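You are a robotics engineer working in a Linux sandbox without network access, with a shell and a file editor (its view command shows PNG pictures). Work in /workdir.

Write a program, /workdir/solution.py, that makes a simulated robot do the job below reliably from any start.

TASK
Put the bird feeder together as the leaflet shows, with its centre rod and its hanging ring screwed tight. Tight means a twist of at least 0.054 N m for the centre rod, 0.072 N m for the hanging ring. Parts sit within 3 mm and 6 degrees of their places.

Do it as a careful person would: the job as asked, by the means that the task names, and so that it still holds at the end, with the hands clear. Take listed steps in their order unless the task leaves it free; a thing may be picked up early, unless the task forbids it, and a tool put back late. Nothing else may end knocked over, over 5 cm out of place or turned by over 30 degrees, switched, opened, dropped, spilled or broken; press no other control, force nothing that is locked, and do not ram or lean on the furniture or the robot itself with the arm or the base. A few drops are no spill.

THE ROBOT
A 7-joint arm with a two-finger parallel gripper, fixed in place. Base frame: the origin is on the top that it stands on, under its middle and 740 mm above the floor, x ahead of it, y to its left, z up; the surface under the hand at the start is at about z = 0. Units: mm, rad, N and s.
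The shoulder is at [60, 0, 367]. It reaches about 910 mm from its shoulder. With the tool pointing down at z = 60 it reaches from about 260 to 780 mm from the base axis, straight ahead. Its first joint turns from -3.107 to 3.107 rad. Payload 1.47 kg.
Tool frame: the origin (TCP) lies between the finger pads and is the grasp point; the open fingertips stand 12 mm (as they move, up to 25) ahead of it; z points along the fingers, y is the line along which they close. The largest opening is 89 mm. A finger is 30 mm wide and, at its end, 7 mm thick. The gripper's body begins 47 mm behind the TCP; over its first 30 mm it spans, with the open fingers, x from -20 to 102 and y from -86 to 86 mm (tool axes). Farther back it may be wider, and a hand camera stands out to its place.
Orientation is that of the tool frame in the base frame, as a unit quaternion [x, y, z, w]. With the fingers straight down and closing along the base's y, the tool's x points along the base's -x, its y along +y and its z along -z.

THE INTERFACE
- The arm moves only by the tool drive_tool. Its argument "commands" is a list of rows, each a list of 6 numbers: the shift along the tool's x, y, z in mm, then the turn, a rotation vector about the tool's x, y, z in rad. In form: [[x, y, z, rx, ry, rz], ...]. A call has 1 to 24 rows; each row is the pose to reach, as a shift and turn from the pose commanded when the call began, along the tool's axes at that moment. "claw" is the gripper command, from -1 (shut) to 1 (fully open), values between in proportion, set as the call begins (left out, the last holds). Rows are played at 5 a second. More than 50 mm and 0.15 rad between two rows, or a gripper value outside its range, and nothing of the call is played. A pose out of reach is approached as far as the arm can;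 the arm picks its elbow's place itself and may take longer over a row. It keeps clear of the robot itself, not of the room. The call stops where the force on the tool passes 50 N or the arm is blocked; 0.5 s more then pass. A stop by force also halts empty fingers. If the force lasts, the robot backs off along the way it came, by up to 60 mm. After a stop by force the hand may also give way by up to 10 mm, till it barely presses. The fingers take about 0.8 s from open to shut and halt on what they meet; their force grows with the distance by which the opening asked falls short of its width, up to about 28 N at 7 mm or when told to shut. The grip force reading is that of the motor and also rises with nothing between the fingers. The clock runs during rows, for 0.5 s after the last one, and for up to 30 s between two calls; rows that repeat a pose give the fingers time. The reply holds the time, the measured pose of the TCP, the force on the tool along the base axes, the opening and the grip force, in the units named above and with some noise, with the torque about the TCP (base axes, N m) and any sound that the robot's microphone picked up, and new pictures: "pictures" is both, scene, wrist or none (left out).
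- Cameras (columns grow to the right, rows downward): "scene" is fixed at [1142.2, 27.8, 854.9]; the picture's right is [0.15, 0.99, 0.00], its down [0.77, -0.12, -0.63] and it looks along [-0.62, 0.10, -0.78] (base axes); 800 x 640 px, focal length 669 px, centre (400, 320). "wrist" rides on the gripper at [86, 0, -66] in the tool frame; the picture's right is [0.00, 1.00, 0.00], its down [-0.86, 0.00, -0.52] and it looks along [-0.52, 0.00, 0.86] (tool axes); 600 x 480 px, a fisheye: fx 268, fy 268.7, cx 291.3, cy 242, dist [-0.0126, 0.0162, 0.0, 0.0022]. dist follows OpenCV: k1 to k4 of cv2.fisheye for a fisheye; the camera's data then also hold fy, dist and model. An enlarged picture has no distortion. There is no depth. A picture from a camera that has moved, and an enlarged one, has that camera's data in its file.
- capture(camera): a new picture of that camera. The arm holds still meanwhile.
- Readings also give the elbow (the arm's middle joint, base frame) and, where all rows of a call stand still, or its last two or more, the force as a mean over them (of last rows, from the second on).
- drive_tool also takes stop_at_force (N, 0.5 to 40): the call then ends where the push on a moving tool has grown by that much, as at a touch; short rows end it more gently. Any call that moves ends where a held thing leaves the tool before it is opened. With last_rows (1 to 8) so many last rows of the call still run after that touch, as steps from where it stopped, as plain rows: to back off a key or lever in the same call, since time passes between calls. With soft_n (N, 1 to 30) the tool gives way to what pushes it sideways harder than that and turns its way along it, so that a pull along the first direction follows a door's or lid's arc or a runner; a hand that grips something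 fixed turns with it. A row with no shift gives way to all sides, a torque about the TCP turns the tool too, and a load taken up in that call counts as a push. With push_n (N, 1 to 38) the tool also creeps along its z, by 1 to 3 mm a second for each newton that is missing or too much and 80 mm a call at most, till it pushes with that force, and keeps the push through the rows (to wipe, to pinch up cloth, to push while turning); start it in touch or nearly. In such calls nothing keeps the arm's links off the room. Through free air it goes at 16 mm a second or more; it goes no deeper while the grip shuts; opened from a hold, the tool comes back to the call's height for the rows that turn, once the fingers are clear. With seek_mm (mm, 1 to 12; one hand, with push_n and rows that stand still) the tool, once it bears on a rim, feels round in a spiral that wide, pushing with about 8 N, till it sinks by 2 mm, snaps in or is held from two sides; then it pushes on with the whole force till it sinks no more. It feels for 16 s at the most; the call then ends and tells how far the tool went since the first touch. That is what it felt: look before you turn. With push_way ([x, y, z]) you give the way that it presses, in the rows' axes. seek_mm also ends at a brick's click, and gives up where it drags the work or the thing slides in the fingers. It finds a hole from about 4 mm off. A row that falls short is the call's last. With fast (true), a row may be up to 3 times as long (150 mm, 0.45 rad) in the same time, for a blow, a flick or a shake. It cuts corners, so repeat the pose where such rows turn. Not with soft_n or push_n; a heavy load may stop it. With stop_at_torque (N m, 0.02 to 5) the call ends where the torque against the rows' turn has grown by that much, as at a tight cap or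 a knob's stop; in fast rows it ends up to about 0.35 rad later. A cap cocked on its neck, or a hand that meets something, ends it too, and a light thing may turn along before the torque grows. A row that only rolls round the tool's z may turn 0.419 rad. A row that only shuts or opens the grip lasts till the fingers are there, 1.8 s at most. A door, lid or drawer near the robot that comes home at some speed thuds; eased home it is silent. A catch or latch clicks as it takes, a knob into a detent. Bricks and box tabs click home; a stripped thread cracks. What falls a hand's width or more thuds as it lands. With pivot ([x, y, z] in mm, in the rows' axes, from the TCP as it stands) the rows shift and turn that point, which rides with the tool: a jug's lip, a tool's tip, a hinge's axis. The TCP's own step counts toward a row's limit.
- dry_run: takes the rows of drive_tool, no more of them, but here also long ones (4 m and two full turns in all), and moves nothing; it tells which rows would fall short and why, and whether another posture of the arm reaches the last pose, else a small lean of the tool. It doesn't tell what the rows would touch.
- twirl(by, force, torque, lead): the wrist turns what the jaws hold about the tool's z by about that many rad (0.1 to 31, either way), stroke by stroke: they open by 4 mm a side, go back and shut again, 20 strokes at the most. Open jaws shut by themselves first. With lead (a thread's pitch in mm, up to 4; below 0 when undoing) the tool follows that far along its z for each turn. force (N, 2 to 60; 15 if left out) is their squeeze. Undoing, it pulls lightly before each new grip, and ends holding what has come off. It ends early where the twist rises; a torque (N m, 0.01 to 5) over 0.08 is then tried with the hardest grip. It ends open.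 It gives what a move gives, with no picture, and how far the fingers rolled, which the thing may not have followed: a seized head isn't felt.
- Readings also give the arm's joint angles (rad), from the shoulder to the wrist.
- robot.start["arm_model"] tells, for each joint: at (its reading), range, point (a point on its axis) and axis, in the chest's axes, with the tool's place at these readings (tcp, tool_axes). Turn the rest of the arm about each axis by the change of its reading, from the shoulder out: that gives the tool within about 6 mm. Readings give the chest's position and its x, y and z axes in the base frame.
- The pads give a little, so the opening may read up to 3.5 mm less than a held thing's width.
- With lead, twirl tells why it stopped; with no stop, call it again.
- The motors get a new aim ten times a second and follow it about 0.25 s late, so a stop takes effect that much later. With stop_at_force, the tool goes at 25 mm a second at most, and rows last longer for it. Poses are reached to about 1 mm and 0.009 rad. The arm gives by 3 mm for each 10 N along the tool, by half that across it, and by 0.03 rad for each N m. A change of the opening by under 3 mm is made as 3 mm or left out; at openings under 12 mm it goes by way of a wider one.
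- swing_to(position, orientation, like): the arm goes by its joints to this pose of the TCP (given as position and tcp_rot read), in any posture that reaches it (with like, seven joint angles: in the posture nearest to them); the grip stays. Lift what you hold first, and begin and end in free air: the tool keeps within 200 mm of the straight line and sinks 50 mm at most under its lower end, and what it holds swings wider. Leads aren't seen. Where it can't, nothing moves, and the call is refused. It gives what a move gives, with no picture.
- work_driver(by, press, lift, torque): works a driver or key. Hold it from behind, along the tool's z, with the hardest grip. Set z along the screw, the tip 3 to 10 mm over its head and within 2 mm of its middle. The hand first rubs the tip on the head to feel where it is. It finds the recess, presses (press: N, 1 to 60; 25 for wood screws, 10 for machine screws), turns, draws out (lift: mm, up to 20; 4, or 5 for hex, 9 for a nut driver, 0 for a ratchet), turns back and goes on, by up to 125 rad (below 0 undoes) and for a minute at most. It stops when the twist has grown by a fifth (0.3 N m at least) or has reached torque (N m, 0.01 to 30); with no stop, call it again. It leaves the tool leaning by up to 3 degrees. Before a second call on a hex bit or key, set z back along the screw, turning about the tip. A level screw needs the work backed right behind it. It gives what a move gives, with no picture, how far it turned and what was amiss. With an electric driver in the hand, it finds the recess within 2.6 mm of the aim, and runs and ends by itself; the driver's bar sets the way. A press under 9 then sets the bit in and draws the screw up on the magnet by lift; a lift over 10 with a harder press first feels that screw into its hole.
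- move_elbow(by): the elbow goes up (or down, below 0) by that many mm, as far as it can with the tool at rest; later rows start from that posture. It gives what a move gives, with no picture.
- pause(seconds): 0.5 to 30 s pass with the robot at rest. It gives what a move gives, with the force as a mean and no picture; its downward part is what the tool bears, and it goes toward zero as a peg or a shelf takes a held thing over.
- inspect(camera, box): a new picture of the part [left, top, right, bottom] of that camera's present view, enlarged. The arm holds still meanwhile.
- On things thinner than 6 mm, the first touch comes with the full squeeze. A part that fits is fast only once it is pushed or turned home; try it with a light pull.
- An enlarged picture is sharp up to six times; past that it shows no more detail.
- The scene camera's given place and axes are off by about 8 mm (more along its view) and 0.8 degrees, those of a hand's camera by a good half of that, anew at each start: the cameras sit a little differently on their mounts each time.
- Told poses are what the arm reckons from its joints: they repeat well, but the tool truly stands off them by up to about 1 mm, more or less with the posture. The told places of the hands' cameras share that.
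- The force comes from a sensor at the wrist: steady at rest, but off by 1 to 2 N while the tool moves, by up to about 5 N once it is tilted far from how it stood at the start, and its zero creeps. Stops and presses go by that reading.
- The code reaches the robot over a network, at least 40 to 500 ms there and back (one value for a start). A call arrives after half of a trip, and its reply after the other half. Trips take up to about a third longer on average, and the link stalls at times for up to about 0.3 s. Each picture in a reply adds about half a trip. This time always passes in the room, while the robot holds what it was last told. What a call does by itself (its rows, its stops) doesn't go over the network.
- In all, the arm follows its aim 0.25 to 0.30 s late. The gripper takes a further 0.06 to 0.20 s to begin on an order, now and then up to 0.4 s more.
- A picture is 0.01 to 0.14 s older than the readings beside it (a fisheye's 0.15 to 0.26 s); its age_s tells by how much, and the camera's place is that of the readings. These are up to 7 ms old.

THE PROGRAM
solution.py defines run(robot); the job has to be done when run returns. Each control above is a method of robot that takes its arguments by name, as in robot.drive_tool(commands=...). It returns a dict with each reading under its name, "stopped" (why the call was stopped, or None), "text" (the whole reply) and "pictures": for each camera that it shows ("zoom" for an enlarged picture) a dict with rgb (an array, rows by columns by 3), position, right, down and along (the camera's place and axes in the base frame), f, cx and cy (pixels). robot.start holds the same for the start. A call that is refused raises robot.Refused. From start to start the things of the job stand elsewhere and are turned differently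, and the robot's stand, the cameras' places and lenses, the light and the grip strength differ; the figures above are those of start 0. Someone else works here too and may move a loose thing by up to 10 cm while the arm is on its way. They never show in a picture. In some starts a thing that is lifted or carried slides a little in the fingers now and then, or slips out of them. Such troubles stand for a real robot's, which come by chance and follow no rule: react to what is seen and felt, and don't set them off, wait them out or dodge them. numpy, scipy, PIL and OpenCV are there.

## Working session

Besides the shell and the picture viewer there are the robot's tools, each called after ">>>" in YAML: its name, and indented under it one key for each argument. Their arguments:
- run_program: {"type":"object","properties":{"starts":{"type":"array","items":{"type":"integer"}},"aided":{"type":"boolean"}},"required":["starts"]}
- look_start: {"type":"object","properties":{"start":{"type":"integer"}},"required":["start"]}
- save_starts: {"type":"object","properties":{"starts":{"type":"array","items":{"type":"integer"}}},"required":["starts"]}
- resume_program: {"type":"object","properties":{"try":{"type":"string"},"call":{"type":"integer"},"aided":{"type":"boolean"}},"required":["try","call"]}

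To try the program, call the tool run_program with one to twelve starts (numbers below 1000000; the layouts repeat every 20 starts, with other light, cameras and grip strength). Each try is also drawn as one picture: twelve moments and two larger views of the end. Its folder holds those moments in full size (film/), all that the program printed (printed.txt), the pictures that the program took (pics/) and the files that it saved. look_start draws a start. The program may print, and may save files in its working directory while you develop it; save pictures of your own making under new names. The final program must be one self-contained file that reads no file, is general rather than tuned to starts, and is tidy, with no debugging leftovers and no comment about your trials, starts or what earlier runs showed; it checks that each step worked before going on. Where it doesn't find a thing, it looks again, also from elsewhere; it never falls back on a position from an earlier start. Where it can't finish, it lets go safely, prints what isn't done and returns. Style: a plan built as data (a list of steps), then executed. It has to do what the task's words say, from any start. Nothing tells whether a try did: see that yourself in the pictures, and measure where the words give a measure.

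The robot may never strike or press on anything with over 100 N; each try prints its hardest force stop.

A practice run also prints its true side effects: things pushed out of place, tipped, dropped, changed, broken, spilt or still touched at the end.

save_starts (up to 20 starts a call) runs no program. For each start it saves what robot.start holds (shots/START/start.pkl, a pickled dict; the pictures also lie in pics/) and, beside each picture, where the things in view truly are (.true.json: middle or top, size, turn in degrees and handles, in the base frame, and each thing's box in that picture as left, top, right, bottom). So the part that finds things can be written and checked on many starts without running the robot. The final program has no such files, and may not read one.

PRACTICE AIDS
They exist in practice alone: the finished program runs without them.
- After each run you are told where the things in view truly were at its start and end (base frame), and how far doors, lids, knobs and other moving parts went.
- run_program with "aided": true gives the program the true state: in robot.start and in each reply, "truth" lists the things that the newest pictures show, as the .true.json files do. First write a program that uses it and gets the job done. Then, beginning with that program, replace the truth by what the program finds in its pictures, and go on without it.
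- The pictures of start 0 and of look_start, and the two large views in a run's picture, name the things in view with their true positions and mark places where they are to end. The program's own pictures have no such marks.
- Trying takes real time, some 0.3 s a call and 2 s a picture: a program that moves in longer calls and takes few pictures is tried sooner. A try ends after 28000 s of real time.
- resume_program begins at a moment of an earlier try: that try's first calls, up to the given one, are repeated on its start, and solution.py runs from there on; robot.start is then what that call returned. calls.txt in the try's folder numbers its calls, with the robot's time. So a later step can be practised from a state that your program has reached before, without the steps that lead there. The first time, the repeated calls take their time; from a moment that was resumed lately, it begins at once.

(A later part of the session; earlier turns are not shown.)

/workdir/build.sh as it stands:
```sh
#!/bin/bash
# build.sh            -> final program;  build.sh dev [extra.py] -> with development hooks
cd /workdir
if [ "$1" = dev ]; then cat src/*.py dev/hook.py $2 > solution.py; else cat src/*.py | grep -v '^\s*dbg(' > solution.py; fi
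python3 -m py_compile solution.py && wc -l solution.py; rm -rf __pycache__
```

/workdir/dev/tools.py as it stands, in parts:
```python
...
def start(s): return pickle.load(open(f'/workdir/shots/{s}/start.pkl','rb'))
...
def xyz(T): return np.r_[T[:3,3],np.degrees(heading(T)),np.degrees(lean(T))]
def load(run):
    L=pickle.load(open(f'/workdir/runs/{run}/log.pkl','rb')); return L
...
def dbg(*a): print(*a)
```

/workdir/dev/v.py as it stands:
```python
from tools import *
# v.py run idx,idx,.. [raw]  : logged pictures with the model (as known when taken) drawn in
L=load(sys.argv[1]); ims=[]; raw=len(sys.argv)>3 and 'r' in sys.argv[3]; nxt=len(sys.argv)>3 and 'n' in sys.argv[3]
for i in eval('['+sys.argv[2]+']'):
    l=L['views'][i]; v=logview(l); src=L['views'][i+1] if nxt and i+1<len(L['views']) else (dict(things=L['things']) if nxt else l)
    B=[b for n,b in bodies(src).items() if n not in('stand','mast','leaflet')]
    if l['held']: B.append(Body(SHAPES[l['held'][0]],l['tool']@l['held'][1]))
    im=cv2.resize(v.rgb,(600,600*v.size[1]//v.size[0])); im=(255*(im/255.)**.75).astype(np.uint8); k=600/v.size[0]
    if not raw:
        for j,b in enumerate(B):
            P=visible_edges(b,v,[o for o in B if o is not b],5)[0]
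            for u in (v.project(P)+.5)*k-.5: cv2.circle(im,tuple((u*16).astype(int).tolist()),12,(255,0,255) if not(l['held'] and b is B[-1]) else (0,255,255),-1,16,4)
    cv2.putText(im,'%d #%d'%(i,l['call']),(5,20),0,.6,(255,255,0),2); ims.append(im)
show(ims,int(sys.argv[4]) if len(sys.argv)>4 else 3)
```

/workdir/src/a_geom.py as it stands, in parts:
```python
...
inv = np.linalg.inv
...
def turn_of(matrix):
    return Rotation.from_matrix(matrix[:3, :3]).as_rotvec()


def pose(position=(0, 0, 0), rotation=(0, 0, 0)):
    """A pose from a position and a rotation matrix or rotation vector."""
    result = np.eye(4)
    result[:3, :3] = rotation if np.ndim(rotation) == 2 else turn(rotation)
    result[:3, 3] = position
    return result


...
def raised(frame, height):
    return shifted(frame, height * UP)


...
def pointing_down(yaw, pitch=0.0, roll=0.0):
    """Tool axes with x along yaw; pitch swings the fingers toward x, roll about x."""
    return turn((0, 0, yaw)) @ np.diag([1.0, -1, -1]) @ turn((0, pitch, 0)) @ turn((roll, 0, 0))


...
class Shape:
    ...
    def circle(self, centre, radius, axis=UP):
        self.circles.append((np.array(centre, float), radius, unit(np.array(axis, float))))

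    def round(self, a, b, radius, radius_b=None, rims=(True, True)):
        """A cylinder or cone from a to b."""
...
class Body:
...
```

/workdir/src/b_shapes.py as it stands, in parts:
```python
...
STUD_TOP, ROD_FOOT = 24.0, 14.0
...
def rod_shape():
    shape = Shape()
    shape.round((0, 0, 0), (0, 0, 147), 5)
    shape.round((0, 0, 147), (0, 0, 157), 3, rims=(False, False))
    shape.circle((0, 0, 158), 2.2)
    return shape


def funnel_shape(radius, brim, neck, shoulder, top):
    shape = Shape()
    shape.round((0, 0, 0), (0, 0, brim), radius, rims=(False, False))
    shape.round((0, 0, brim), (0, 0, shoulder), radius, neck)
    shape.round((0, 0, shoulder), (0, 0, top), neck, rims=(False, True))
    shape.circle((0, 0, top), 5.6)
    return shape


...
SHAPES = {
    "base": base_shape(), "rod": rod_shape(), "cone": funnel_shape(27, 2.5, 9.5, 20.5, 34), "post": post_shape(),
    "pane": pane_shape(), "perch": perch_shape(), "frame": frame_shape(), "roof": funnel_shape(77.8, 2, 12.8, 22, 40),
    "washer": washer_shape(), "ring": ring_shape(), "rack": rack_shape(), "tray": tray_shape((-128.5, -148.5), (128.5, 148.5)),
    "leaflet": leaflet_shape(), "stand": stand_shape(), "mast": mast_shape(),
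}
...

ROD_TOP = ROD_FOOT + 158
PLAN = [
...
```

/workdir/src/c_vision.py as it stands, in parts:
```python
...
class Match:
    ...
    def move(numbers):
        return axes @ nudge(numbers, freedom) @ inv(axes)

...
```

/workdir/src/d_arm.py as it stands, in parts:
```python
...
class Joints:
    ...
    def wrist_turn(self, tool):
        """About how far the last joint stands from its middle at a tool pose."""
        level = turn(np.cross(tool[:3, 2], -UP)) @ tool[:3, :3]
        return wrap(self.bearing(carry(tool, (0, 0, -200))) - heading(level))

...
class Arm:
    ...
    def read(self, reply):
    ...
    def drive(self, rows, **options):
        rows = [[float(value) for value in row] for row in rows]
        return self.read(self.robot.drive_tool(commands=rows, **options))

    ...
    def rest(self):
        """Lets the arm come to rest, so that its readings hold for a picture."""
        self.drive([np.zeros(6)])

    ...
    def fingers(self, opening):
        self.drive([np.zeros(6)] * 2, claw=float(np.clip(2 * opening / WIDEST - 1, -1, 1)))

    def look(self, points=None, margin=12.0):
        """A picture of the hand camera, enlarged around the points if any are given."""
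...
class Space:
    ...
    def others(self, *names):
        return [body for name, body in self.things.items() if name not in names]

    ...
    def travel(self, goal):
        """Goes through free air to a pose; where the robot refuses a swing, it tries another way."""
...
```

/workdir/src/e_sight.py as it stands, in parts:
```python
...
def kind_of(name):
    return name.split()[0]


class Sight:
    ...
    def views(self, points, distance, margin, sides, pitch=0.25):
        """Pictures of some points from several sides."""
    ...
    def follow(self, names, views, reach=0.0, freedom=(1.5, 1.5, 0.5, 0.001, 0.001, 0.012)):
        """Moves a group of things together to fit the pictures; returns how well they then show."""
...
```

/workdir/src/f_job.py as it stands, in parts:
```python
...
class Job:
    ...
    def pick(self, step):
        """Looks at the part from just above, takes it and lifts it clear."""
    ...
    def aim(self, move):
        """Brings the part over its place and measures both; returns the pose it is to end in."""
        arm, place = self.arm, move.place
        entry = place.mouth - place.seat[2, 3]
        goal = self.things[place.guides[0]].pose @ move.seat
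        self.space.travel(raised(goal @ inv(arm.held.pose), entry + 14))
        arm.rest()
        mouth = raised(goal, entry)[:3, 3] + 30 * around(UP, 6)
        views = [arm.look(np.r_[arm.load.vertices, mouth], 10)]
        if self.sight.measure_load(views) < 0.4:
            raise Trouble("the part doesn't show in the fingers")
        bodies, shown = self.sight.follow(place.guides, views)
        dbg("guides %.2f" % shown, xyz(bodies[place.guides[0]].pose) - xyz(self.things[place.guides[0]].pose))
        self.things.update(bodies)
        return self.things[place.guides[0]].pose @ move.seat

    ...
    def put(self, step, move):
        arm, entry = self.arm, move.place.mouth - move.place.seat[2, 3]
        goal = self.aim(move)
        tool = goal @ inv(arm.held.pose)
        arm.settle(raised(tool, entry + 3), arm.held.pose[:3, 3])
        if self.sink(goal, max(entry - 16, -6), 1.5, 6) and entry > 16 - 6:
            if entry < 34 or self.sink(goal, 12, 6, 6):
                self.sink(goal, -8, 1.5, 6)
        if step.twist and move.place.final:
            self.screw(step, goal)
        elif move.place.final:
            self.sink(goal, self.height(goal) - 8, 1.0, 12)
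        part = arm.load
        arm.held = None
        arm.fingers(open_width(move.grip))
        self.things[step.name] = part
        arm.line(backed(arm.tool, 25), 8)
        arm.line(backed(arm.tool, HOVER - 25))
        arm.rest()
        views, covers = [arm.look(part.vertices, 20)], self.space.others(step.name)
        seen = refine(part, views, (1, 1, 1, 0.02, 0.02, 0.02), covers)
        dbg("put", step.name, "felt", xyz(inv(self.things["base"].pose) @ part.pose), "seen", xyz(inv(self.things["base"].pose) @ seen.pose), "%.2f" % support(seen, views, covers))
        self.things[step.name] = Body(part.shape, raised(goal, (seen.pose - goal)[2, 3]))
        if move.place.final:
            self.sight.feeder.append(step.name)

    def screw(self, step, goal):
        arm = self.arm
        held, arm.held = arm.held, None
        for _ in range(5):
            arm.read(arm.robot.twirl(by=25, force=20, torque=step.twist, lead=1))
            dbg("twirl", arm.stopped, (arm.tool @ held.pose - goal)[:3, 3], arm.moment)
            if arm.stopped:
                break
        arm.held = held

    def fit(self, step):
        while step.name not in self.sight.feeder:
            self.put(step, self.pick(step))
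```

View /workdir/pics/m.png

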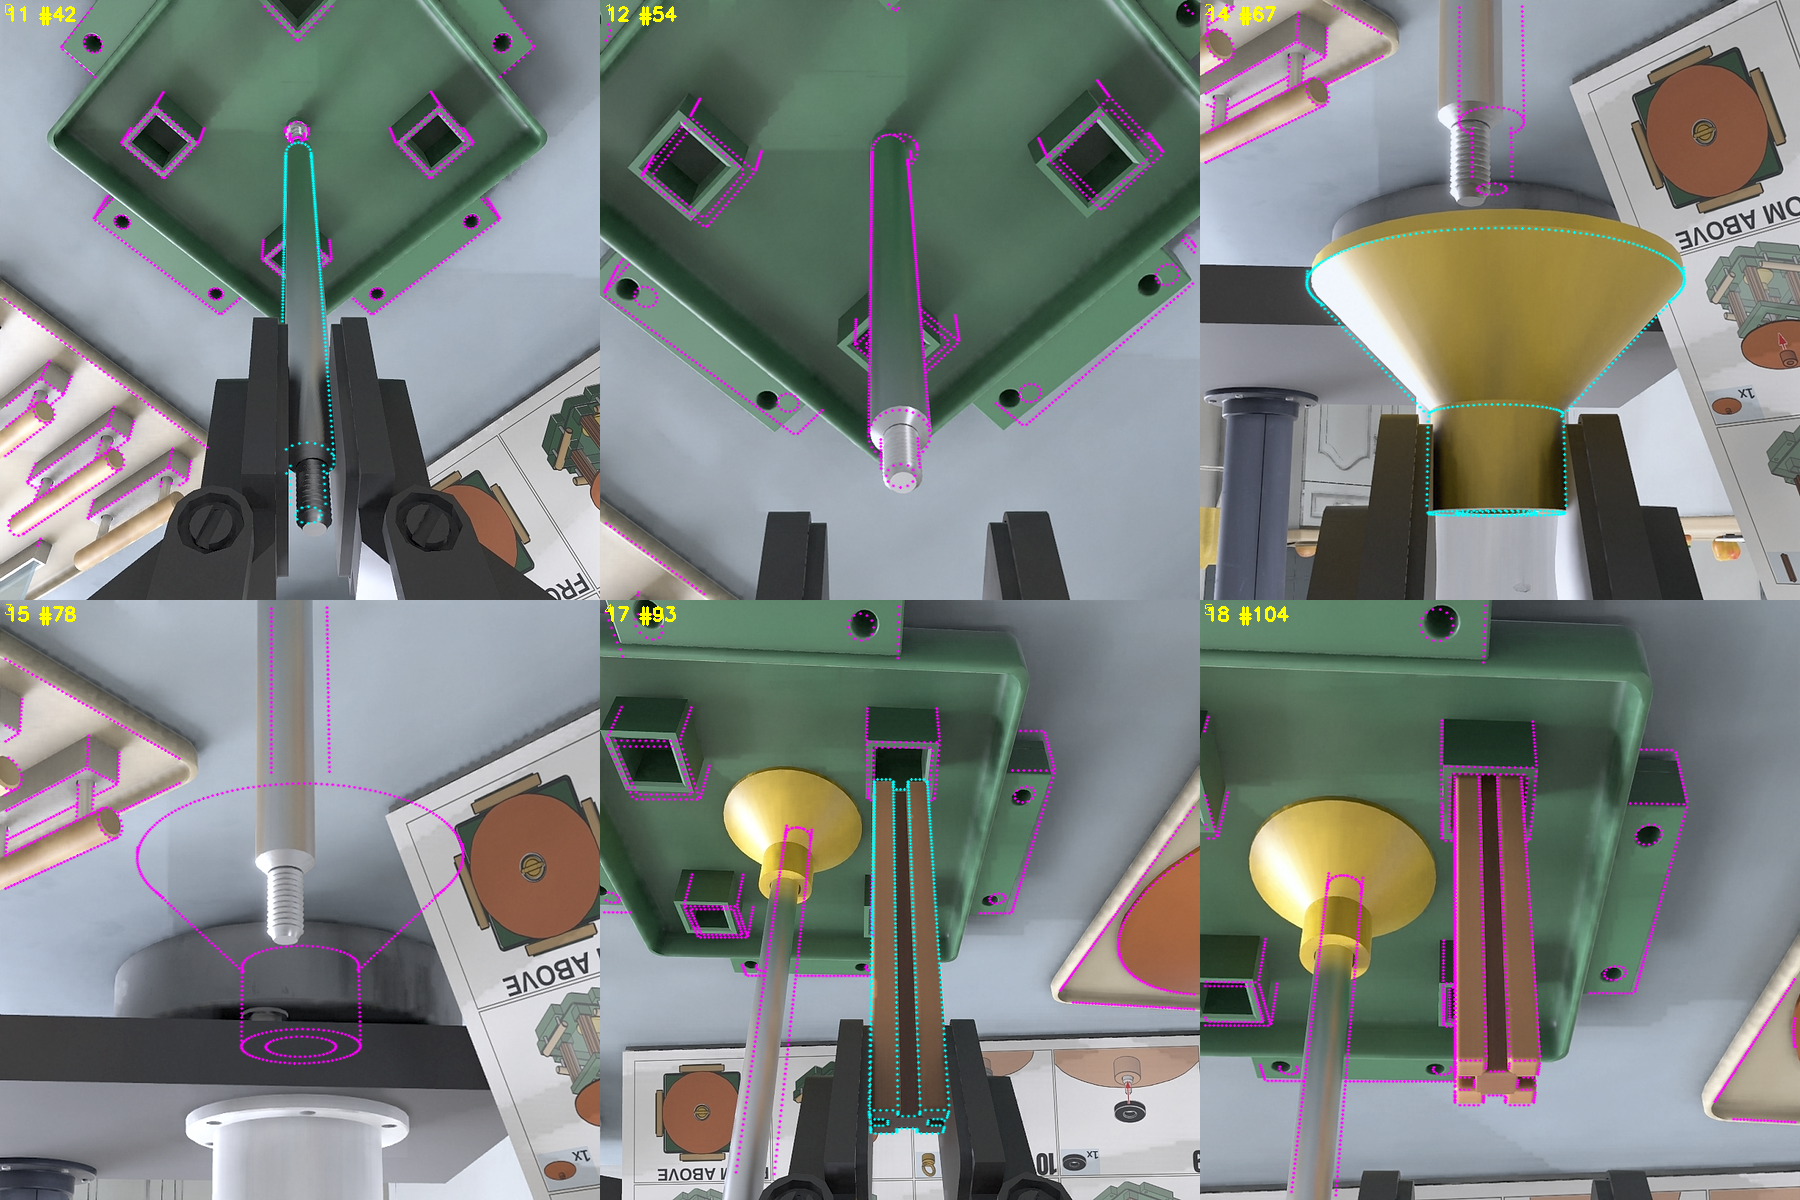

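```bash
cd /workdir
python3 - <<'E'
p='src/b_shapes.py'; s=open(p).read()
s=s.replace('''    shape.round((0, 0, 147), (0, 0, 157), 3, rims=(False, False))
    shape.circle((0, 0, 158), 2.2)''','''    shape.round((0, 0, 147), (0, 0, 159), 2.8, rims=(False, False))
    shape.circle((0, 0, 160), 2.0)''')
s=s.replace("shape.round((0, 0, 0), (0, 0, brim), radius, rims=(False, False))","shape.round((0, 0, 0), (0, 0, brim), radius, rims=(True, False))")
s=s.replace("ROD_TOP = ROD_FOOT + 158","ROD_TOP = ROD_FOOT + 160")
open(p,'w').write(s)
p='src/f_job.py'; s=open(p).read()
s=s.replace('''        bodies, shown = self.sight.follow(place.guides, views)
''','''        views.append(arm.look(np.vstack([self.things[name].vertices for name in place.guides]), 10))
        bodies, shown = self.sight.follow(place.guides, views)
''')
s=s.replace('''        views, covers = [arm.look(part.vertices, 20)], self.space.others(step.name)
''','''        views = [arm.look(part.vertices, 20), arm.look(np.vstack([self.things[name].vertices for name in move.place.guides]), 10)]
        bodies, shown = self.sight.follow(move.place.guides, views[1:], 5)
        dbg("after %.2f" % shown, xyz(bodies[move.place.guides[0]].pose) - xyz(self.things[move.place.guides[0]].pose))
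        self.things.update(bodies)
        goal, covers = self.things[move.place.guides[0]].pose @ move.seat, self.space.others(step.name)
''')
a=s.index("    def screw("); b=s.index("    def fit(")
s=s[:a]+'''    def screw(self, step, goal):
        arm = self.arm
        held, arm.held = arm.held, None
        ring = step.name == "ring"
        span = np.pi if ring else 4.4
        tool = goal @ inv(held.pose)
        home = raised(tool, (arm.tool - tool)[2, 3] - 1.0)
        angle = 0
        first = arm.joints.wrist_turn(home)
        for stroke in range(20):
            end = 2.2 - first if not ring else span / 2
            speed = 0.1 if ring else 0.3
            while angle < end - 0.01:
                count = min(int((end - angle) / speed) + 1, 24)
                to = min(end, angle + 24 * speed)
                change = inv(arm.tool) @ raised(home, -(to - angle) / (2 * np.pi))
                rows = np.outer(np.arange(1, count + 1) / count, np.r_[change[:3, 3], 0, 0, to - angle])
                arm.drive(rows, stop_at_torque=step.twist)
                home = raised(home, -(to - angle) / (2 * np.pi))
                angle = to
                dbg("stroke", stroke, (arm.tool @ held.pose - goal)[:3, 3], arm.force, arm.moment, arm.angles[6], arm.stopped)
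                if arm.stopped:
                    arm.held = held
                    return
            arm.fingers(40 if ring else 20)
            change = inv(arm.tool) @ home
            count = int(span / 0.4) + 1
            arm.drive(np.outer(np.minimum(np.arange(1, count + 2) / count, 1), np.r_[change[:3, 3], 0, 0, -span]))
            angle -= span
            arm.fingers(0)
        arm.held = held

'''+s[b:]
open(p,'w').write(s)
E
./b "pane 4" 011_start0/state_survey.pkl
```

```text
1638 solution.py
```

>>> resume_program:
  try: "011_start0"
  call: 27
  aided: true

```text
start 0: the program ran to its end; ended at 626 s after 338 calls; force stops 0; side effects: none; picture: runs/012_start0/film.png
truly, at the start (base frame, mm): feeder base middle [503.0, 42.0, 13.0], turned 139.0 degrees; seed cone middle [729.0, -30.0, 21.0], turned 133.0 degrees; grooved post middle [431.0, 255.0, 54.0], turned 135.0 degrees; clear pane middle [160.0, 221.0, 44.0], turned 135.0 degrees; perch middle [258.0, 124.0, 25.0], turned 135.0 degrees; grooved post middle [397.0, 289.0, 54.0], turned 135.0 degrees; clear pane middle [194.0, 255.0, 44.0], turned 135.0 degrees; perch middle [291.0, 157.0, 25.0], turned 135.0 degrees; grooved post middle [363.0, 323.0, 54.0], turned 135.0 degrees; clear pane middle [227.0, 288.0, 44.0], turned 135.0 degrees; perch middle [325.0, 190.0, 25.0], turned 135.0 degrees; grooved post middle [329.0, 356.0, 54.0], turned 135.0 degrees; clear pane middle [260.0, 321.0, 44.0], turned 135.0 degrees; perch middle [358.0, 224.0, 25.0], turned 135.0 degrees; top frame middle [815.0, -130.0, 16.0], turned 133.0 degrees; copper roof middle [640.0, -154.0, 24.0], turned 133.0 degrees
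truly, at the end (base frame, mm): feeder base middle [502.0, 44.0, 13.0], turned 136.0 degrees; seed cone middle [503.0, 44.0, 25.0], turned 65.0 degrees; grooved post middle [559.0, 44.0, 58.0], turned 136.0 degrees; clear pane middle [531.0, 16.0, 66.0], turned 46.0 degrees; perch middle [258.0, 124.0, 25.0], turned 135.0 degrees; grooved post middle [502.0, 100.0, 58.0], turned 136.0 degrees; clear pane middle [475.0, 15.0, 66.0], turned -45.0 degrees; perch middle [291.0, 157.0, 25.0], turned 135.0 degrees; grooved post middle [446.0, 43.0, 58.0], turned 136.0 degrees; clear pane middle [474.0, 72.0, 66.0], turned 46.0 degrees; perch middle [324.0, 190.0, 25.0], turned 135.0 degrees; grooved post middle [503.0, -13.0, 58.0], turned 46.0 degrees; clear pane middle [531.0, 72.0, 66.0], turned -44.0 degrees; perch middle [358.0, 223.0, 25.0], turned 135.0 degrees; top frame middle [815.0, -130.0, 16.0], turned 133.0 degrees; copper roof middle [640.0, -154.0, 24.0], turned 133.0 degrees
row 11: the force on the tool changed by as much as was asked; the commanded pose now lies on the row's line, as far along as the tool got
#277 sink -6.3533009547349835 -> [0.05 0.6  1.63] [-1.2  0.2  0.3] [-0.06 -0.02 -0.05] stopped in row 6: the force on the tool changed by as much as was asked; the commanded pose now lies on the row's line, as far along as the tool got
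#283 after 0.72 [ 0.5   0.35  0.49 -0.08  0.17]
#283 put pane 3 felt [ -0.5  -40.06  27.25  -0.41   0.21] seen [  0.82 -39.95  28.96   0.16   2.56] 0.95
#283 == state pane 3 call 310
#283 choose pane 4 cost 1.62 final False pick [175.89 236.96  64.27  44.96 134.92] put [275.65 336.61  64.08  44.96 134.92]
#289 pick pane 4 moved [ 0.15 -0.89 -0.52] [160.74 220.76   4.02 -48.02   0.06] shows 0.97
#293 gripped 70.7 [-0.4  0.6 -0.4]
#294 lifted [-0.4  0.4 -1. ]
#297 load [0.97 0.86] [array([-0.22,  0.05,  0.15, -1.02, -0.94,  0.14])]
#298 guides 0.83 [ 0.2   0.08 -0.56  0.05  0.03]
#303 sink -2.0 -> [ 0.11 -0.7  13.42] [-0.3  0.4 -0.1] [-0.14 -0.01  0.02] stopped in row 6: the force on the tool changed by as much as was asked; the commanded pose now lies on the row's line, as far along as the tool got
#309 after 0.70 [ 0.45  0.54 -0.48  0.05 -0.06]
#309 put pane 4 felt [-366.44   26.59   16.98   -0.48    0.49] seen [-366.39   22.93   16.35   -0.41    0.72] 0.43
#309 choose pane 4 cost 1.85 final True pick [255.12 327.48 104.67 135.11 139.98] put [536.97  21.46 112.84  45.54 140.17]
#314 pick pane 4 moved [-1.74 -4.74  0.07] [259.14 316.88  16.78 134.75   0.26] shows 0.58
#318 gripped 3.1 [0.4 0.5 0.2]
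#319 lifted [ 0.  -0.1 -0.4]
#324 load [0.9  0.81] [array([ 1.03, -0.12, -0.36, -0.32,  0.21, -1.09])]
#325 guides 0.65 [ 0.27 -0.45 -0.54  0.16 -0.07]
#330 sink 66.0 -> [-0.12 -0.22 66.31] [-0.3  0.3 -0.4] [-0.07  0.    0.  ] None
#331 sink 12 -> [ 0.08 -0.38 14.88] [-0.2  0.3  0. ] [-0.1  -0.02  0.  ] stopped in row 10: the force on the tool changed by as much as was asked; the commanded pose now lies on the row's line, as far along as the tool got
#332 sink 6.876744893664917 -> [ 0.69 -0.51 14.65] [-0.8  0.4  0.3] [-0.09 -0.03  0.04] stopped in row 8: the force on the tool changed by as much as was asked; the commanded pose now lies on the row's line, as far along as the tool got
#338 after 0.57 [-0.52  0.24 -0.11 -0.2   0.08]
#338 put pane 4 felt [41.34  0.37 40.81 90.41  0.21] seen [43.68  1.35 38.88 90.31  1.08] 0.50
#338 == state pane 4 call 365
calls 338 pictures 56 real 1100 s cpu 25 s
```

```bash
cd /workdir; sed -i 's/, arm.moment, self.arm.stopped)/XX/' src/f_job.py; cut -c1-135 runs/012_start0/printed.txt | grep -v "gripped\|lifted\|state" | head -125; grep -n "heard" runs/012_start0/calls.log | cut -c1-60
```

```text
#0 choose rod 1 cost 0.00 final True pick [294.23 391.8  152.09  59.97 179.92] put [502.78  41.64 161.93   3.99 180.  ]
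#4 pick rod 1 moved [-0.76 -1.29 -0.03] [293.35 390.35   4.21  63.21   0.71] shows 0.97
#14 load [0.83 0.81] [array([-0.36,  0.35,  0.15, -0.05,  0.  , -0.82])]
#15 guides 0.93 [-0.02  0.19 -0.02  0.01  0.02]
#20 sink -6.0 -> [-0.73 -1.35  3.9 ] [-0.5  0.   0.6] [ 0.03  0.03 -0.01] stopped in row 9: the force on the tool changed by as much as
#21 stroke 0 [-3.13 -3.7   3.78] [-3.2 -1.4  3.3] [-0.07 -0.01 -0.01] 2.157 None
#25 stroke 1 [-2.54 -2.33  0.64] [-1.6 -1.3  0.1] [-0.04 -0.12 -0.02] 2.147 None
#29 stroke 2 [-2.46 -2.64  1.47] [-0.4 -1.5  0.3] [-0.01 -0.16  0.  ] 2.155 None
#33 stroke 3 [-3.06 -2.22  0.96] [-1.5 -0.5  0. ] [ 0.02 -0.17  0.01] 2.157 None
#37 stroke 4 [-2.85 -1.53 -0.24] [-2.2 -0.4  0.2] [-0.02 -0.08 -0.01] 2.155 None
#41 stroke 5 [-2.6  -3.19 -0.84] [-1.3 -1.7  0.2] [ 0.03 -0.13  0.  ] 2.152 None
#45 stroke 6 [-0.86  1.7  -1.8 ] [-0.4  1.1  0. ] [-0.08 -0.05 -0.07] -1.023 stopped in row 5: the torque grew by the amount asked; the
#51 after 0.60 [-0.8   3.14  0.25 -2.21 -0.01]
#51 put rod 1 felt [  0.96  -1.09  11.96 109.97   0.76] seen [  0.2    0.35  12.81 109.97   0.61] 0.95
#51 choose cone cost 1.85 final True pick [730.36 -22.76  53.35  86.33 141.6 ] put [508.67  47.    57.47  16.79 142.01]
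#55 pick cone moved [-0.18  0.9  -0.09] [729.72 -29.2    4.15  83.34   0.39] shows 0.98
#66 load [0.93 0.93] [array([-0.15,  0.37, -0.08, -0.02,  0.08, -0.13])]
#67 guides 0.89 [ 0.55 -0.85 -0.18 -1.19  0.1 ]
#71 sink 150.0 -> [ -0.08  -0.19 150.1 ] [-0.7  0.6 -0.5] [-0.12 -0.04  0.04] None
#72 sink 12 -> [ 0.88  0.42 11.38] [-0.6  0.3 -0.5] [-0.11  0.    0.04] None
#73 sink -8 -> [ 0.43  0.33 -0.2 ] [-0.6  0.4  0. ] [-0.12  0.01  0.02] stopped in row 11: the force on the tool changed by as much as 
#74 sink -8.197140006522133 -> [ 0.54  0.4  -0.18] [-0.6  0.7  0.1] [-0.15  0.02  0.03] stopped in row 7: the force on the tool changed
#80 after 0.85 [ 0.05 -0.41 -0.42 -0.16 -0.03]
#80 put cone felt [-0.22  0.92  8.24 60.    0.23] seen [ 0.1   0.99  8.14 60.    0.49] 0.97
#80 choose post 1 cost 0.05 final True pick [430.95 254.86 109.26  44.97 179.92] put [559.02  44.03 112.74  45.44 179.92]
#83 pick post 1 moved [0.72 0.8  0.05] [431.59 255.55   4.32  42.76   0.33] shows 0.94
#95 load [0.98 0.95] [array([-0.39,  0.86, -0.42,  0.21,  0.46,  0.36])]
#96 guides 0.84 [-0.06 -0.02  0.2   0.14  0.05]
#101 sink 2.0 -> [-0.09  0.76  1.23] [-0.9 -1.   0.5] [-0.12  0.03  0.01] None
#102 sink -8 -> [ 0.12  0.4  -0.47] [-0.9 -0.5  0.8] [-0.07  0.04  0.  ] stopped in row 6: the force on the tool changed by as much as 
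#103 sink -8.471555956907405 -> [ 0.83  0.38 -0.37] [-0.4  0.2  0.8] [-0.04  0.   -0.01] stopped in row 8: the force on the tool change
#109 after 0.86 [-0.11  0.56  0.07  0.01  0.03]
#109 put post 1 felt [40.8  40.5   7.59 89.9   0.1 ] seen [39.69 41.97  8.9  88.21  0.7 ] 0.93
#109 choose post 2 cost 0.03 final True pick [397.03 288.82 109.25  44.97 179.92] put [501.84 100.51 113.12  45.59 179.84]
#112 pick post 2 moved [0.7  0.98 0.03] [397.64 289.69   4.29  42.52   0.38] shows 0.92
#124 load [0.96 0.94] [array([-0.86,  0.51, -0.5 , -0.06,  0.46,  0.32])]
#125 guides 0.74 [ 0.18 -0.07 -0.65 -0.21 -0.02]
#130 sink 2.0 -> [ 0.31 -0.02  1.62] [-0.1 -0.9  0.2] [-0.1  -0.02  0.01] None
#131 sink -8 -> [0.22 0.08 0.42] [-0.4 -0.6  0.6] [-0.11  0.    0.  ] stopped in row 4: the force on the tool changed by as much as was
#132 sink -7.581471113700612 -> [0.68 0.05 0.42] [-0.3 -0.4  0.9] [-0.09 -0.06 -0.01] stopped in row 9: the force on the tool changed b
#138 after 0.87 [-0.2  -0.56  0.    0.24 -0.05]
#138 put post 2 felt [-39.62  41.2    8.51  89.9    0.3 ] seen [-40.21  41.71   8.89  89.79   0.67] 0.96
#138 choose post 3 cost 0.05 final True pick [363.1  322.78 109.24  44.97 179.92] put [445.95  42.93 112.39  45.62 179.91]
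#141 pick post 3 moved [ 0.81  0.4  -0.07] [363.82 323.07   4.18  45.02   0.17] shows 0.92
#152 load [0.94 0.94] [array([ 0.1 ,  0.14, -0.06,  0.54,  0.58,  0.43])]
#153 guides 0.88 [ 0.52  0.58  0.29  0.06 -0.02]
#158 sink 2.0 -> [-0.2  -0.37  2.12] [-0.3  0.   0.2] [-0.01 -0.05  0.01] None
#159 sink -8 -> [-0.18 -0.18  0.52] [-0.5  0.   0.7] [0.   0.01 0.  ] stopped in row 5: the force on the tool changed by as much as was
#160 sink -7.480924150938364 -> [-0.06 -0.17  0.52] [-0.3  0.   0.7] [-0.01 -0.01  0.  ] stopped in row 7: the force on the tool change
#166 after 0.91 [-0.28 -0.16  0.13 -0.05 -0.01]
#166 put post 3 felt [-39.8  -39.89   8.36  90.04   0.31] seen [-40.27 -38.62   8.9   89.73   0.64] 0.91
#166 choose post 4 cost 0.06 final True pick [329.18 356.74 109.24  44.97 179.92] put [503.33 -12.46 112.76 -44.37 179.94]
#169 pick post 4 moved [-0.47 -0.49 -0.08] [328.62 356.13   4.17  43.74   0.36] shows 0.91
#178 load [0.94 0.94] [array([-0.14, -0.47,  0.07,  0.02,  0.28, -0.6 ])]
#179 guides 0.92 [0.07 0.08 0.19 0.05 0.03]
#184 sink 2.0 -> [ 0.06 -0.25  1.8 ] [-0.3 -0.5 -0.1] [-0.08 -0.05  0.01] None
#185 sink -8 -> [-0.05  0.03  0.8 ] [-0.4 -0.6  0.3] [-0.11 -0.02  0.01] stopped in row 5: the force on the tool changed by as much as 
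#186 sink -7.20004273111155 -> [-0.16 -0.03  0.8 ] [ 0.6 -0.6  0.1] [-0.09 -0.13 -0.01] stopped in row 8: the force on the tool changed
#192 after 0.92 [-0.05  0.09 -0.56 -0.13  0.07]
#192 put post 4 felt [ 40.08 -40.06   9.42   0.33   0.06] seen [ 41.16 -39.97   9.13  -1.23   0.44] 0.93
#192 choose pane 1 cost 1.89 final True pick [254.64 327.18  92.31 135.04 139.99] put [536.36  66.74 113.43 -44.33 139.94]
#198 pick pane 1 moved [ 0.61 -0.36 -0.02] [260.95 320.94   4.32 134.89   0.12] shows 0.98
#211 load [0.91 0.9 ] [array([-0.01,  0.39, -0.43,  0.44,  0.33, -0.09])]
#212 guides 0.87 [-0.6  -0.37 -0.42 -0.01  0.06]
#217 sink 66.0 -> [ 0.17  0.04 65.94] [-0.4  0.3 -0.3] [-0.08 -0.03  0.  ] None
#218 sink 12 -> [-0.26 -0.69 11.89] [-1.3  1.1 -0.2] [-0.01  0.01 -0.02] None
#219 sink -8 -> [ 0.07 -0.28  0.86] [-1.4  1.   0.5] [-0.04  0.04 -0.01] stopped in row 11: the force on the tool changed by as much as
#220 sink -7.14227270561431 -> [0.27 0.03 1.  ] [-1.6  0.6  0.8] [-0.07  0.01 -0.03] stopped in row 7: the force on the tool changed by
#226 after 0.79 [ 0.25  0.13  0.42 -0.01  0.05]
#226 put pane 1 felt [ 0.05 39.94 26.59  0.05  0.26] seen [ 1.22 39.89 27.84  0.62  1.9 ] 0.96
#226 choose pane 2 cost 1.82 final True pick [221.39 293.97  92.37 135.04 139.99] put [479.8   77.4  113.53  45.76 140.03]
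#230 pick pane 2 moved [ 0.16 -0.45  0.16] [227.25 287.64   4.57 135.08   0.1 ] shows 1.00
#240 load [0.89 0.8 ] [array([-0.33, -0.21, -0.57,  0.37,  0.05, -0.16])]
#241 guides 0.75 [ 0.45 -0.12 -0.57  0.1  -0.14]
#246 sink 66.0 -> [-0.76 -0.31 66.02] [-0.3  0.5 -0.8] [-0.13  0.01  0.02] None
#247 sink 12 -> [ 0.6  -0.35 11.88] [-0.7  0.4 -0.6] [-0.1  -0.06  0.05] None
#248 sink -8 -> [0.26 0.08 2.03] [-0.9 -0.2  0.2] [-0.09  0.    0.01] stopped in row 10: the force on the tool changed by as much as wa
#249 sink -5.97211274902687 -> [0.1  0.14 2.18] [-1.7  0.  -0.1] [-0.14  0.01  0.06] stopped in row 6: the force on the tool changed by
#255 after 0.64 [-0.16 -0.13  0.07 -0.31 -0.05]
#255 put pane 2 felt [-39.99   0.18  28.12  90.22   0.12] seen [-39.69   0.68  31.75  90.65   1.29] 0.88
#255 choose pane 3 cost 1.83 final True pick [188.14 260.75  92.44 135.04 139.99] put [480.39   9.61 112.88 -44.74 139.98]
#258 pick pane 3 moved [ 0.16 -0.27 -0.01] [194.   254.6    4.47 134.95   0.07] shows 0.97
#268 load [0.92 0.93] [array([-0.33,  0.76,  0.04, -0.12,  0.21, -0.08])]
#269 guides 0.67 [-0.36  0.19 -0.37  0.13  0.01]
#274 sink 66.0 -> [-0.29 -0.34 65.15] [-0.7  0.3 -0.2] [-0.08 -0.06 -0.03] None
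#275 sink 12 -> [-0.17 -0.41 11.92] [-1.3  0.6 -0.1] [-0.1  -0.08 -0.04] None
#276 sink -8 -> [-0.27  0.28  1.65] [-0.9  0.6  0.6] [-0.05 -0.03 -0.03] stopped in row 11: the force on the tool changed by as much as
#277 sink -6.3533009547349835 -> [0.05 0.6  1.63] [-1.2  0.2  0.3] [-0.06 -0.02 -0.05] stopped in row 6: the force on the tool changed 
#283 after 0.72 [ 0.5   0.35  0.49 -0.08  0.17]
#283 put pane 3 felt [ -0.5  -40.06  27.25  -0.41   0.21] seen [  0.82 -39.95  28.96   0.16   2.56] 0.95
#283 choose pane 4 cost 1.62 final False pick [175.89 236.96  64.27  44.96 134.92] put [275.65 336.61  64.08  44.96 134.92]
#289 pick pane 4 moved [ 0.15 -0.89 -0.52] [160.74 220.76   4.02 -48.02   0.06] shows 0.97
#297 load [0.97 0.86] [array([-0.22,  0.05,  0.15, -1.02, -0.94,  0.14])]
#298 guides 0.83 [ 0.2   0.08 -0.56  0.05  0.03]
#303 sink -2.0 -> [ 0.11 -0.7  13.42] [-0.3  0.4 -0.1] [-0.14 -0.01  0.02] stopped in row 6: the force on the tool changed by as much a
#309 after 0.70 [ 0.45  0.54 -0.48  0.05 -0.06]
#309 put pane 4 felt [-366.44   26.59   16.98   -0.48    0.49] seen [-366.39   22.93   16.35   -0.41    0.72] 0.43
#309 choose pane 4 cost 1.85 final True pick [255.12 327.48 104.67 135.11 139.98] put [536.97  21.46 112.84  45.54 140.17]
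#314 pick pane 4 moved [-1.74 -4.74  0.07] [259.14 316.88  16.78 134.75   0.26] shows 0.58
#324 load [0.9  0.81] [array([ 1.03, -0.12, -0.36, -0.32,  0.21, -1.09])]
#325 guides 0.65 [ 0.27 -0.45 -0.54  0.16 -0.07]
#330 sink 66.0 -> [-0.12 -0.22 66.31] [-0.3  0.3 -0.4] [-0.07  0.    0.  ] None
#331 sink 12 -> [ 0.08 -0.38 14.88] [-0.2  0.3  0. ] [-0.1  -0.02  0.  ] stopped in row 10: the force on the tool changed by as much as
#332 sink 6.876744893664917 -> [ 0.69 -0.51 14.65] [-0.8  0.4  0.3] [-0.09 -0.03  0.04] stopped in row 8: the force on the tool changed
#338 after 0.57 [-0.52  0.24 -0.11 -0.2   0.08]
#338 put pane 4 felt [41.34  0.37 40.81 90.41  0.21] seen [43.68  1.35 38.88 90.31  1.08] 0.50
calls 338 pictures 56 real 1100 s cpu 25 s
```

```bash
cd /workdir
cat > dev/x2.py <<'E'
def dev_main(robot):
    st = _pk.load(open('/workdir/runs/011_start0/state_survey.pkl', 'rb')); robot.start.setdefault('pictures', {})['wrist'] = st['wrist']
    job = Job(robot); job.things.update({n: Body(SHAPES[kind_of(n)], p) for n, p in st['things'].items()}); arm = job.arm
    goal = pose((503, 42, 200), pointing_down(0.07))
    job.space.travel(goal); arm.rest()
    def step(d, n=1, rest=1, **k):
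        t0 = arm.tool.copy(); row = np.r_[goal[:3, :3].T @ np.array(d, float), 0, 0, 0]
        arm.drive(np.outer(np.minimum(np.arange(1, n + rest + 1) / n, 1), row), **k)
        print(d, n, k, '->', (arm.tool - t0)[:3, 3], 'rot mrad', 1000 * turn_of(arm.tool @ inv(t0)), 'q', (1000 * arm.angles).astype(int))
    for d in [(0,0,0)]*2+[(0,.3,0)]*6+[(0,-.3,0)]*6+[(.3,0,0)]*4+[(-.3,0,0)]*4+[(0,0,-2)]*4: step(d)
    for i in range(3): step((0,0,-4), 4, 0, stop_at_force=6)
    step((0,0,12), 2)
    for i in range(2): step((0,0,-4), 4, 0, stop_at_force=6)
    step((0,1,0), 1, 4); step((0,-1,0), 1, 4); step((0,0,0), 1, 4)
E
./build.sh dev dev/x2.py
```

```text
1633 solution.py
```

>>> resume_program:
  try: "011_start0"
  call: 27

```text
start 0: the program ran to its end; ended at 103 s after 37 calls; force stops 0; side effects: none; picture: runs/013_start0/film.png
truly, at the start (base frame, mm): feeder base middle [503.0, 42.0, 13.0], turned 139.0 degrees; seed cone middle [729.0, -30.0, 21.0], turned 133.0 degrees; grooved post middle [431.0, 255.0, 54.0], turned 135.0 degrees; clear pane middle [160.0, 221.0, 44.0], turned 135.0 degrees; perch middle [258.0, 124.0, 25.0], turned 135.0 degrees; grooved post middle [397.0, 289.0, 54.0], turned 135.0 degrees; clear pane middle [194.0, 255.0, 44.0], turned 135.0 degrees; perch middle [291.0, 157.0, 25.0], turned 135.0 degrees; grooved post middle [363.0, 323.0, 54.0], turned 135.0 degrees; clear pane middle [227.0, 288.0, 44.0], turned 135.0 degrees; perch middle [325.0, 190.0, 25.0], turned 135.0 degrees; grooved post middle [329.0, 356.0, 54.0], turned 135.0 degrees; clear pane middle [260.0, 321.0, 44.0], turned 135.0 degrees; perch middle [358.0, 224.0, 25.0], turned 135.0 degrees; top frame middle [815.0,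 -130.0, 16.0], turned 133.0 degrees; copper roof middle [640.0, -154.0, 24.0], turned 133.0 degrees
truly, at the end (base frame, mm): feeder base middle [503.0, 42.0, 13.0], turned 139.0 degrees; seed cone middle [729.0, -30.0, 21.0], turned 133.0 degrees; grooved post middle [431.0, 255.0, 54.0], turned 135.0 degrees; clear pane middle [160.0, 221.0, 44.0], turned 135.0 degrees; perch middle [258.0, 124.0, 25.0], turned 135.0 degrees; grooved post middle [397.0, 289.0, 54.0], turned 135.0 degrees; clear pane middle [194.0, 255.0, 44.0], turned 135.0 degrees; perch middle [291.0, 157.0, 25.0], turned 135.0 degrees; grooved post middle [363.0, 323.0, 54.0], turned 135.0 degrees; clear pane middle [227.0, 288.0, 44.0], turned 135.0 degrees; perch middle [325.0, 190.0, 25.0], turned 135.0 degrees; grooved post middle [329.0, 356.0, 54.0], turned 135.0 degrees; clear pane middle [260.0, 321.0, 44.0], turned 135.0 degrees; perch middle [358.0, 224.0, 25.0], turned 135.0 degrees; top frame middle [815.0, -130.0, 16.0], turned 133.0 degrees; copper roof middle [640.0, -154.0, 24.0], turned 133.0 degrees
112   12 2307   -2  724   26]
(0, -0.3, 0) 1 {} -> [ 0.1 -1.  -0.2] rot mrad [0. 0. 0.] q [  86  112   10 2307   -2  724   24]
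(0, -0.3, 0) 1 {} -> [0.  0.1 0. ] rot mrad [0. 0. 0.] q [  86  112   10 2307   -2  724   24]
(0, -0.3, 0) 1 {} -> [0. 0. 0.] rot mrad [0. 0. 0.] q [  86  112   10 2307   -2  724   24]
(0, -0.3, 0) 1 {} -> [0. 0. 0.] rot mrad [0. 0. 0.] q [  86  112   10 2307   -2  724   24]
(0.3, 0, 0) 1 {} -> [0. 0. 0.] rot mrad [0. 0. 0.] q [  86  112   10 2307   -2  724   24]
(0.3, 0, 0) 1 {} -> [ 0.9 -0.3  0.1] rot mrad [0. 0. 0.] q [  86  115   10 2304   -2  726   23]
(0.3, 0, 0) 1 {} -> [0.  0.1 0. ] rot mrad [0. 0. 0.] q [  86  113   10 2304   -2  724   23]
(0.3, 0, 0) 1 {} -> [0. 0. 0.] rot mrad [0. 0. 0.] q [  86  113   10 2304   -2  724   23]
(-0.3, 0, 0) 1 {} -> [0. 0. 0.] rot mrad [0. 0. 0.] q [  86  113   10 2304   -2  724   23]
(-0.3, 0, 0) 1 {} -> [0. 0. 0.] rot mrad [0. 0. 0.] q [  86  113   10 2304   -2  724   23]
(-0.3, 0, 0) 1 {} -> [0. 0. 0.] rot mrad [0. 0. 0.] q [  86  113   10 2304   -2  724   23]
(-0.3, 0, 0) 1 {} -> [-1.3 -0.8  0.1] rot mrad [0. 0. 0.] q [  84  110    9 2309   -2  724   21]
(0, 0, -2) 1 {} -> [ 0.  -0.2 -2.4] rot mrad [0. 0. 0.] q [  84  115    9 2311   -2  717   21]
(0, 0, -2) 1 {} -> [ 0.1  0.1 -2. ] rot mrad [0. 0. 0.] q [  84  120    9 2311   -2  712   21]
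(0, 0, -2) 1 {} -> [-0.2  0.  -1.9] rot mrad [0. 0. 0.] q [  84  124    9 2313   -2  707   21]
(0, 0, -2) 1 {} -> [ 0.5  0.  -2.1] rot mrad [0. 0. 0.] q [  84  129    9 2314   -2  700   21]
(0, 0, -4) 4 {'stop_at_force': 6} -> [ 0.2 -0.2 -3.3] rot mrad [0. 0. 0.] q [  84  136    9 2316   -2  691   21]
(0, 0, -4) 4 {'stop_at_force': 6} -> [-0.3  0.1 -4.4] rot mrad [0. 0. 0.] q [  84  147    9 2318   -2  679   21]
(0, 0, -4) 4 {'stop_at_force': 6} -> [-0.3  0.  -3.4] rot mrad [0. 0. 0.] q [  84  154    9 2323   -3  668   23]
(0, 0, 12) 2 {} -> [-0.2  0.5 12.1] rot mrad [0. 0. 0.] q [  84  126   10 2314   -2  703   23]
(0, 0, -4) 4 {'stop_at_force': 6} -> [ 0.5 -0.1 -4.5] rot mrad [0. 0. 0.] q [  84  136   10 2316   -2  691   23]
(0, 0, -4) 4 {'stop_at_force': 6} -> [ 0.1  0.  -3.8] rot mrad [0. 0. 0.] q [  84  147   10 2318   -3  679   23]
(0, 1, 0) 1 {} -> [0.1 0.9 0. ] rot mrad [0. 0. 0.] q [  86  147   10 2318   -3  679   24]
(0, -1, 0) 1 {} -> [ 0.1 -0.9  0. ] rot mrad [0. 0. 0.] q [  84  145   10 2318   -3  679   23]
(0, 0, 0) 1 {} -> [ 0.   0.  -0.1] rot mrad [0. 0. 0.] q [  84  147   10 2318   -3  679   23]
calls 37 pictures 1 real 57 s cpu 1 s
```

```bash
cd /workdir; head -12 runs/013_start0/printed.txt | cut -c1-135; head -5 runs/013_start0/calls.log | cut -c1-200; python3 - <<'E'
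import pickle
s=pickle.load(open('/workdir/shots/0/start.pkl','rb')); print(s['tcp_rot'], s['text'][:400])
E
```

```text
(0, 0, 0) 1 {} -> [-0.1  0.   0. ] rot mrad [0. 0. 0.] q [  84  110    9 2309   -2  724   21]
(0, 0, 0) 1 {} -> [0. 0. 0.] rot mrad [0. 0. 0.] q [  84  110    9 2309   -2  724   21]
(0, 0.3, 0) 1 {} -> [ 0.3  1.1 -0.1] rot mrad [0. 0. 0.] q [  86  112   10 2307   -2  724   24]
(0, 0.3, 0) 1 {} -> [ 0.  -0.1  0. ] rot mrad [0. 0. 0.] q [  86  112   10 2307   -2  724   24]
(0, 0.3, 0) 1 {} -> [0. 0. 0.] rot mrad [0. 0. 0.] q [  86  112   10 2307   -2  724   24]
(0, 0.3, 0) 1 {} -> [0. 0. 0.] rot mrad [0. 0. 0.] q [  86  112   10 2307   -2  724   24]
(0, 0.3, 0) 1 {} -> [ 0.2  1.  -0.1] rot mrad [0. 0. 0.] q [  87  112   12 2306   -2  724   26]
(0, 0.3, 0) 1 {} -> [-0.1 -0.1  0.1] rot mrad [0. 0. 0.] q [  87  112   12 2307   -2  724   26]
(0, -0.3, 0) 1 {} -> [0. 0. 0.] rot mrad [0. 0. 0.] q [  87  112   12 2307   -2  724   26]
(0, -0.3, 0) 1 {} -> [0. 0. 0.] rot mrad [0. 0. 0.] q [  87  112   12 2307   -2  724   26]
(0, -0.3, 0) 1 {} -> [ 0.1 -1.  -0.2] rot mrad [0. 0. 0.] q [  86  112   10 2307   -2  724   24]
(0, -0.3, 0) 1 {} -> [0.  0.1 0. ] rot mrad [0. 0. 0.] q [  86  112   10 2307   -2  724   24]
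1 swing_to {'position': [503.0, 42.0, 200.0]} 0  -> 52.8 [502.3, 42.0, 200.0] f [0.1, 0.1, -0.1] m [-0.01, 0.02, 0.01] gap 88.9 q [ 0.09  0.11  0.01  2.31 -0.    0.72  0.02] [] 2.8s
2 drive_tool {} 1 [0. 0. 0. 0. 0. 0.] -> 53.9 [502.8, 41.7, 200.0] f [0.1, 0.2, 0.0] m [-0.02, 0.02, 0.01] gap 88.9 q [ 0.08  0.11  0.01  2.31 -0.    0.72  0.02] ['mean force: [0.22, 0.12, -0.03]'] 1.
3 drive_tool {} 2 [0. 0. 0. 0. 0. 0.] -> 55.1 [502.7, 41.7, 200.0] f [0.2, 0.0, 0.0] m [0.01, 0.03, 0.01] gap 88.9 q [ 0.08  0.11  0.01  2.31 -0.    0.72  0.02] ['mean force: [0.17, 0.09, -0.03]'] 1.3
4 drive_tool {} 2 [0. 0. 0. 0. 0. 0.] -> 56.5 [502.7, 41.7, 200.0] f [0.2, 0.2, -0.1] m [-0.02, 0.04, 0.01] gap 88.9 q [ 0.08  0.11  0.01  2.31 -0.    0.72  0.02] ['mean force: [0.18, 0.13, -0.07]'] 1
5 drive_tool {} 2 [ 0.02 -0.3   0.    0.    0.    0.  ] -> 57.8 [503.0, 42.8, 199.9] f [0.1, 0.2, 0.1] m [-0.02, 0.02, 0.0] gap 88.9 q [ 0.09  0.11  0.01  2.31 -0.    0.72  0.02] [] 1.3s
[-0.001, 1.0, 0.0, 0.0] time: 0.0
position: [461.2, -40.8, 333.6]
tcp_rot: [-0.001, 1.0, 0.0, 0.0]
ft_force: [0.0, 0.0, 0.0]
moment: [0.0, 0.0, 0.0]
finger_gap: 88.9
grasp_force: 0.1
joint angles: [1.424, 1.066, -1.99, 2.175, 0.927, 1.59, 2.274]
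elbow: [143.2, 236.9, 527.8]
chest position: [0.1, 0.1, 367.0]
chest axes: [[1.0, 0.0002, 0.0], [-0.0002, 1.0, 0.0], [0.0, 0.0, 1.0]]
```

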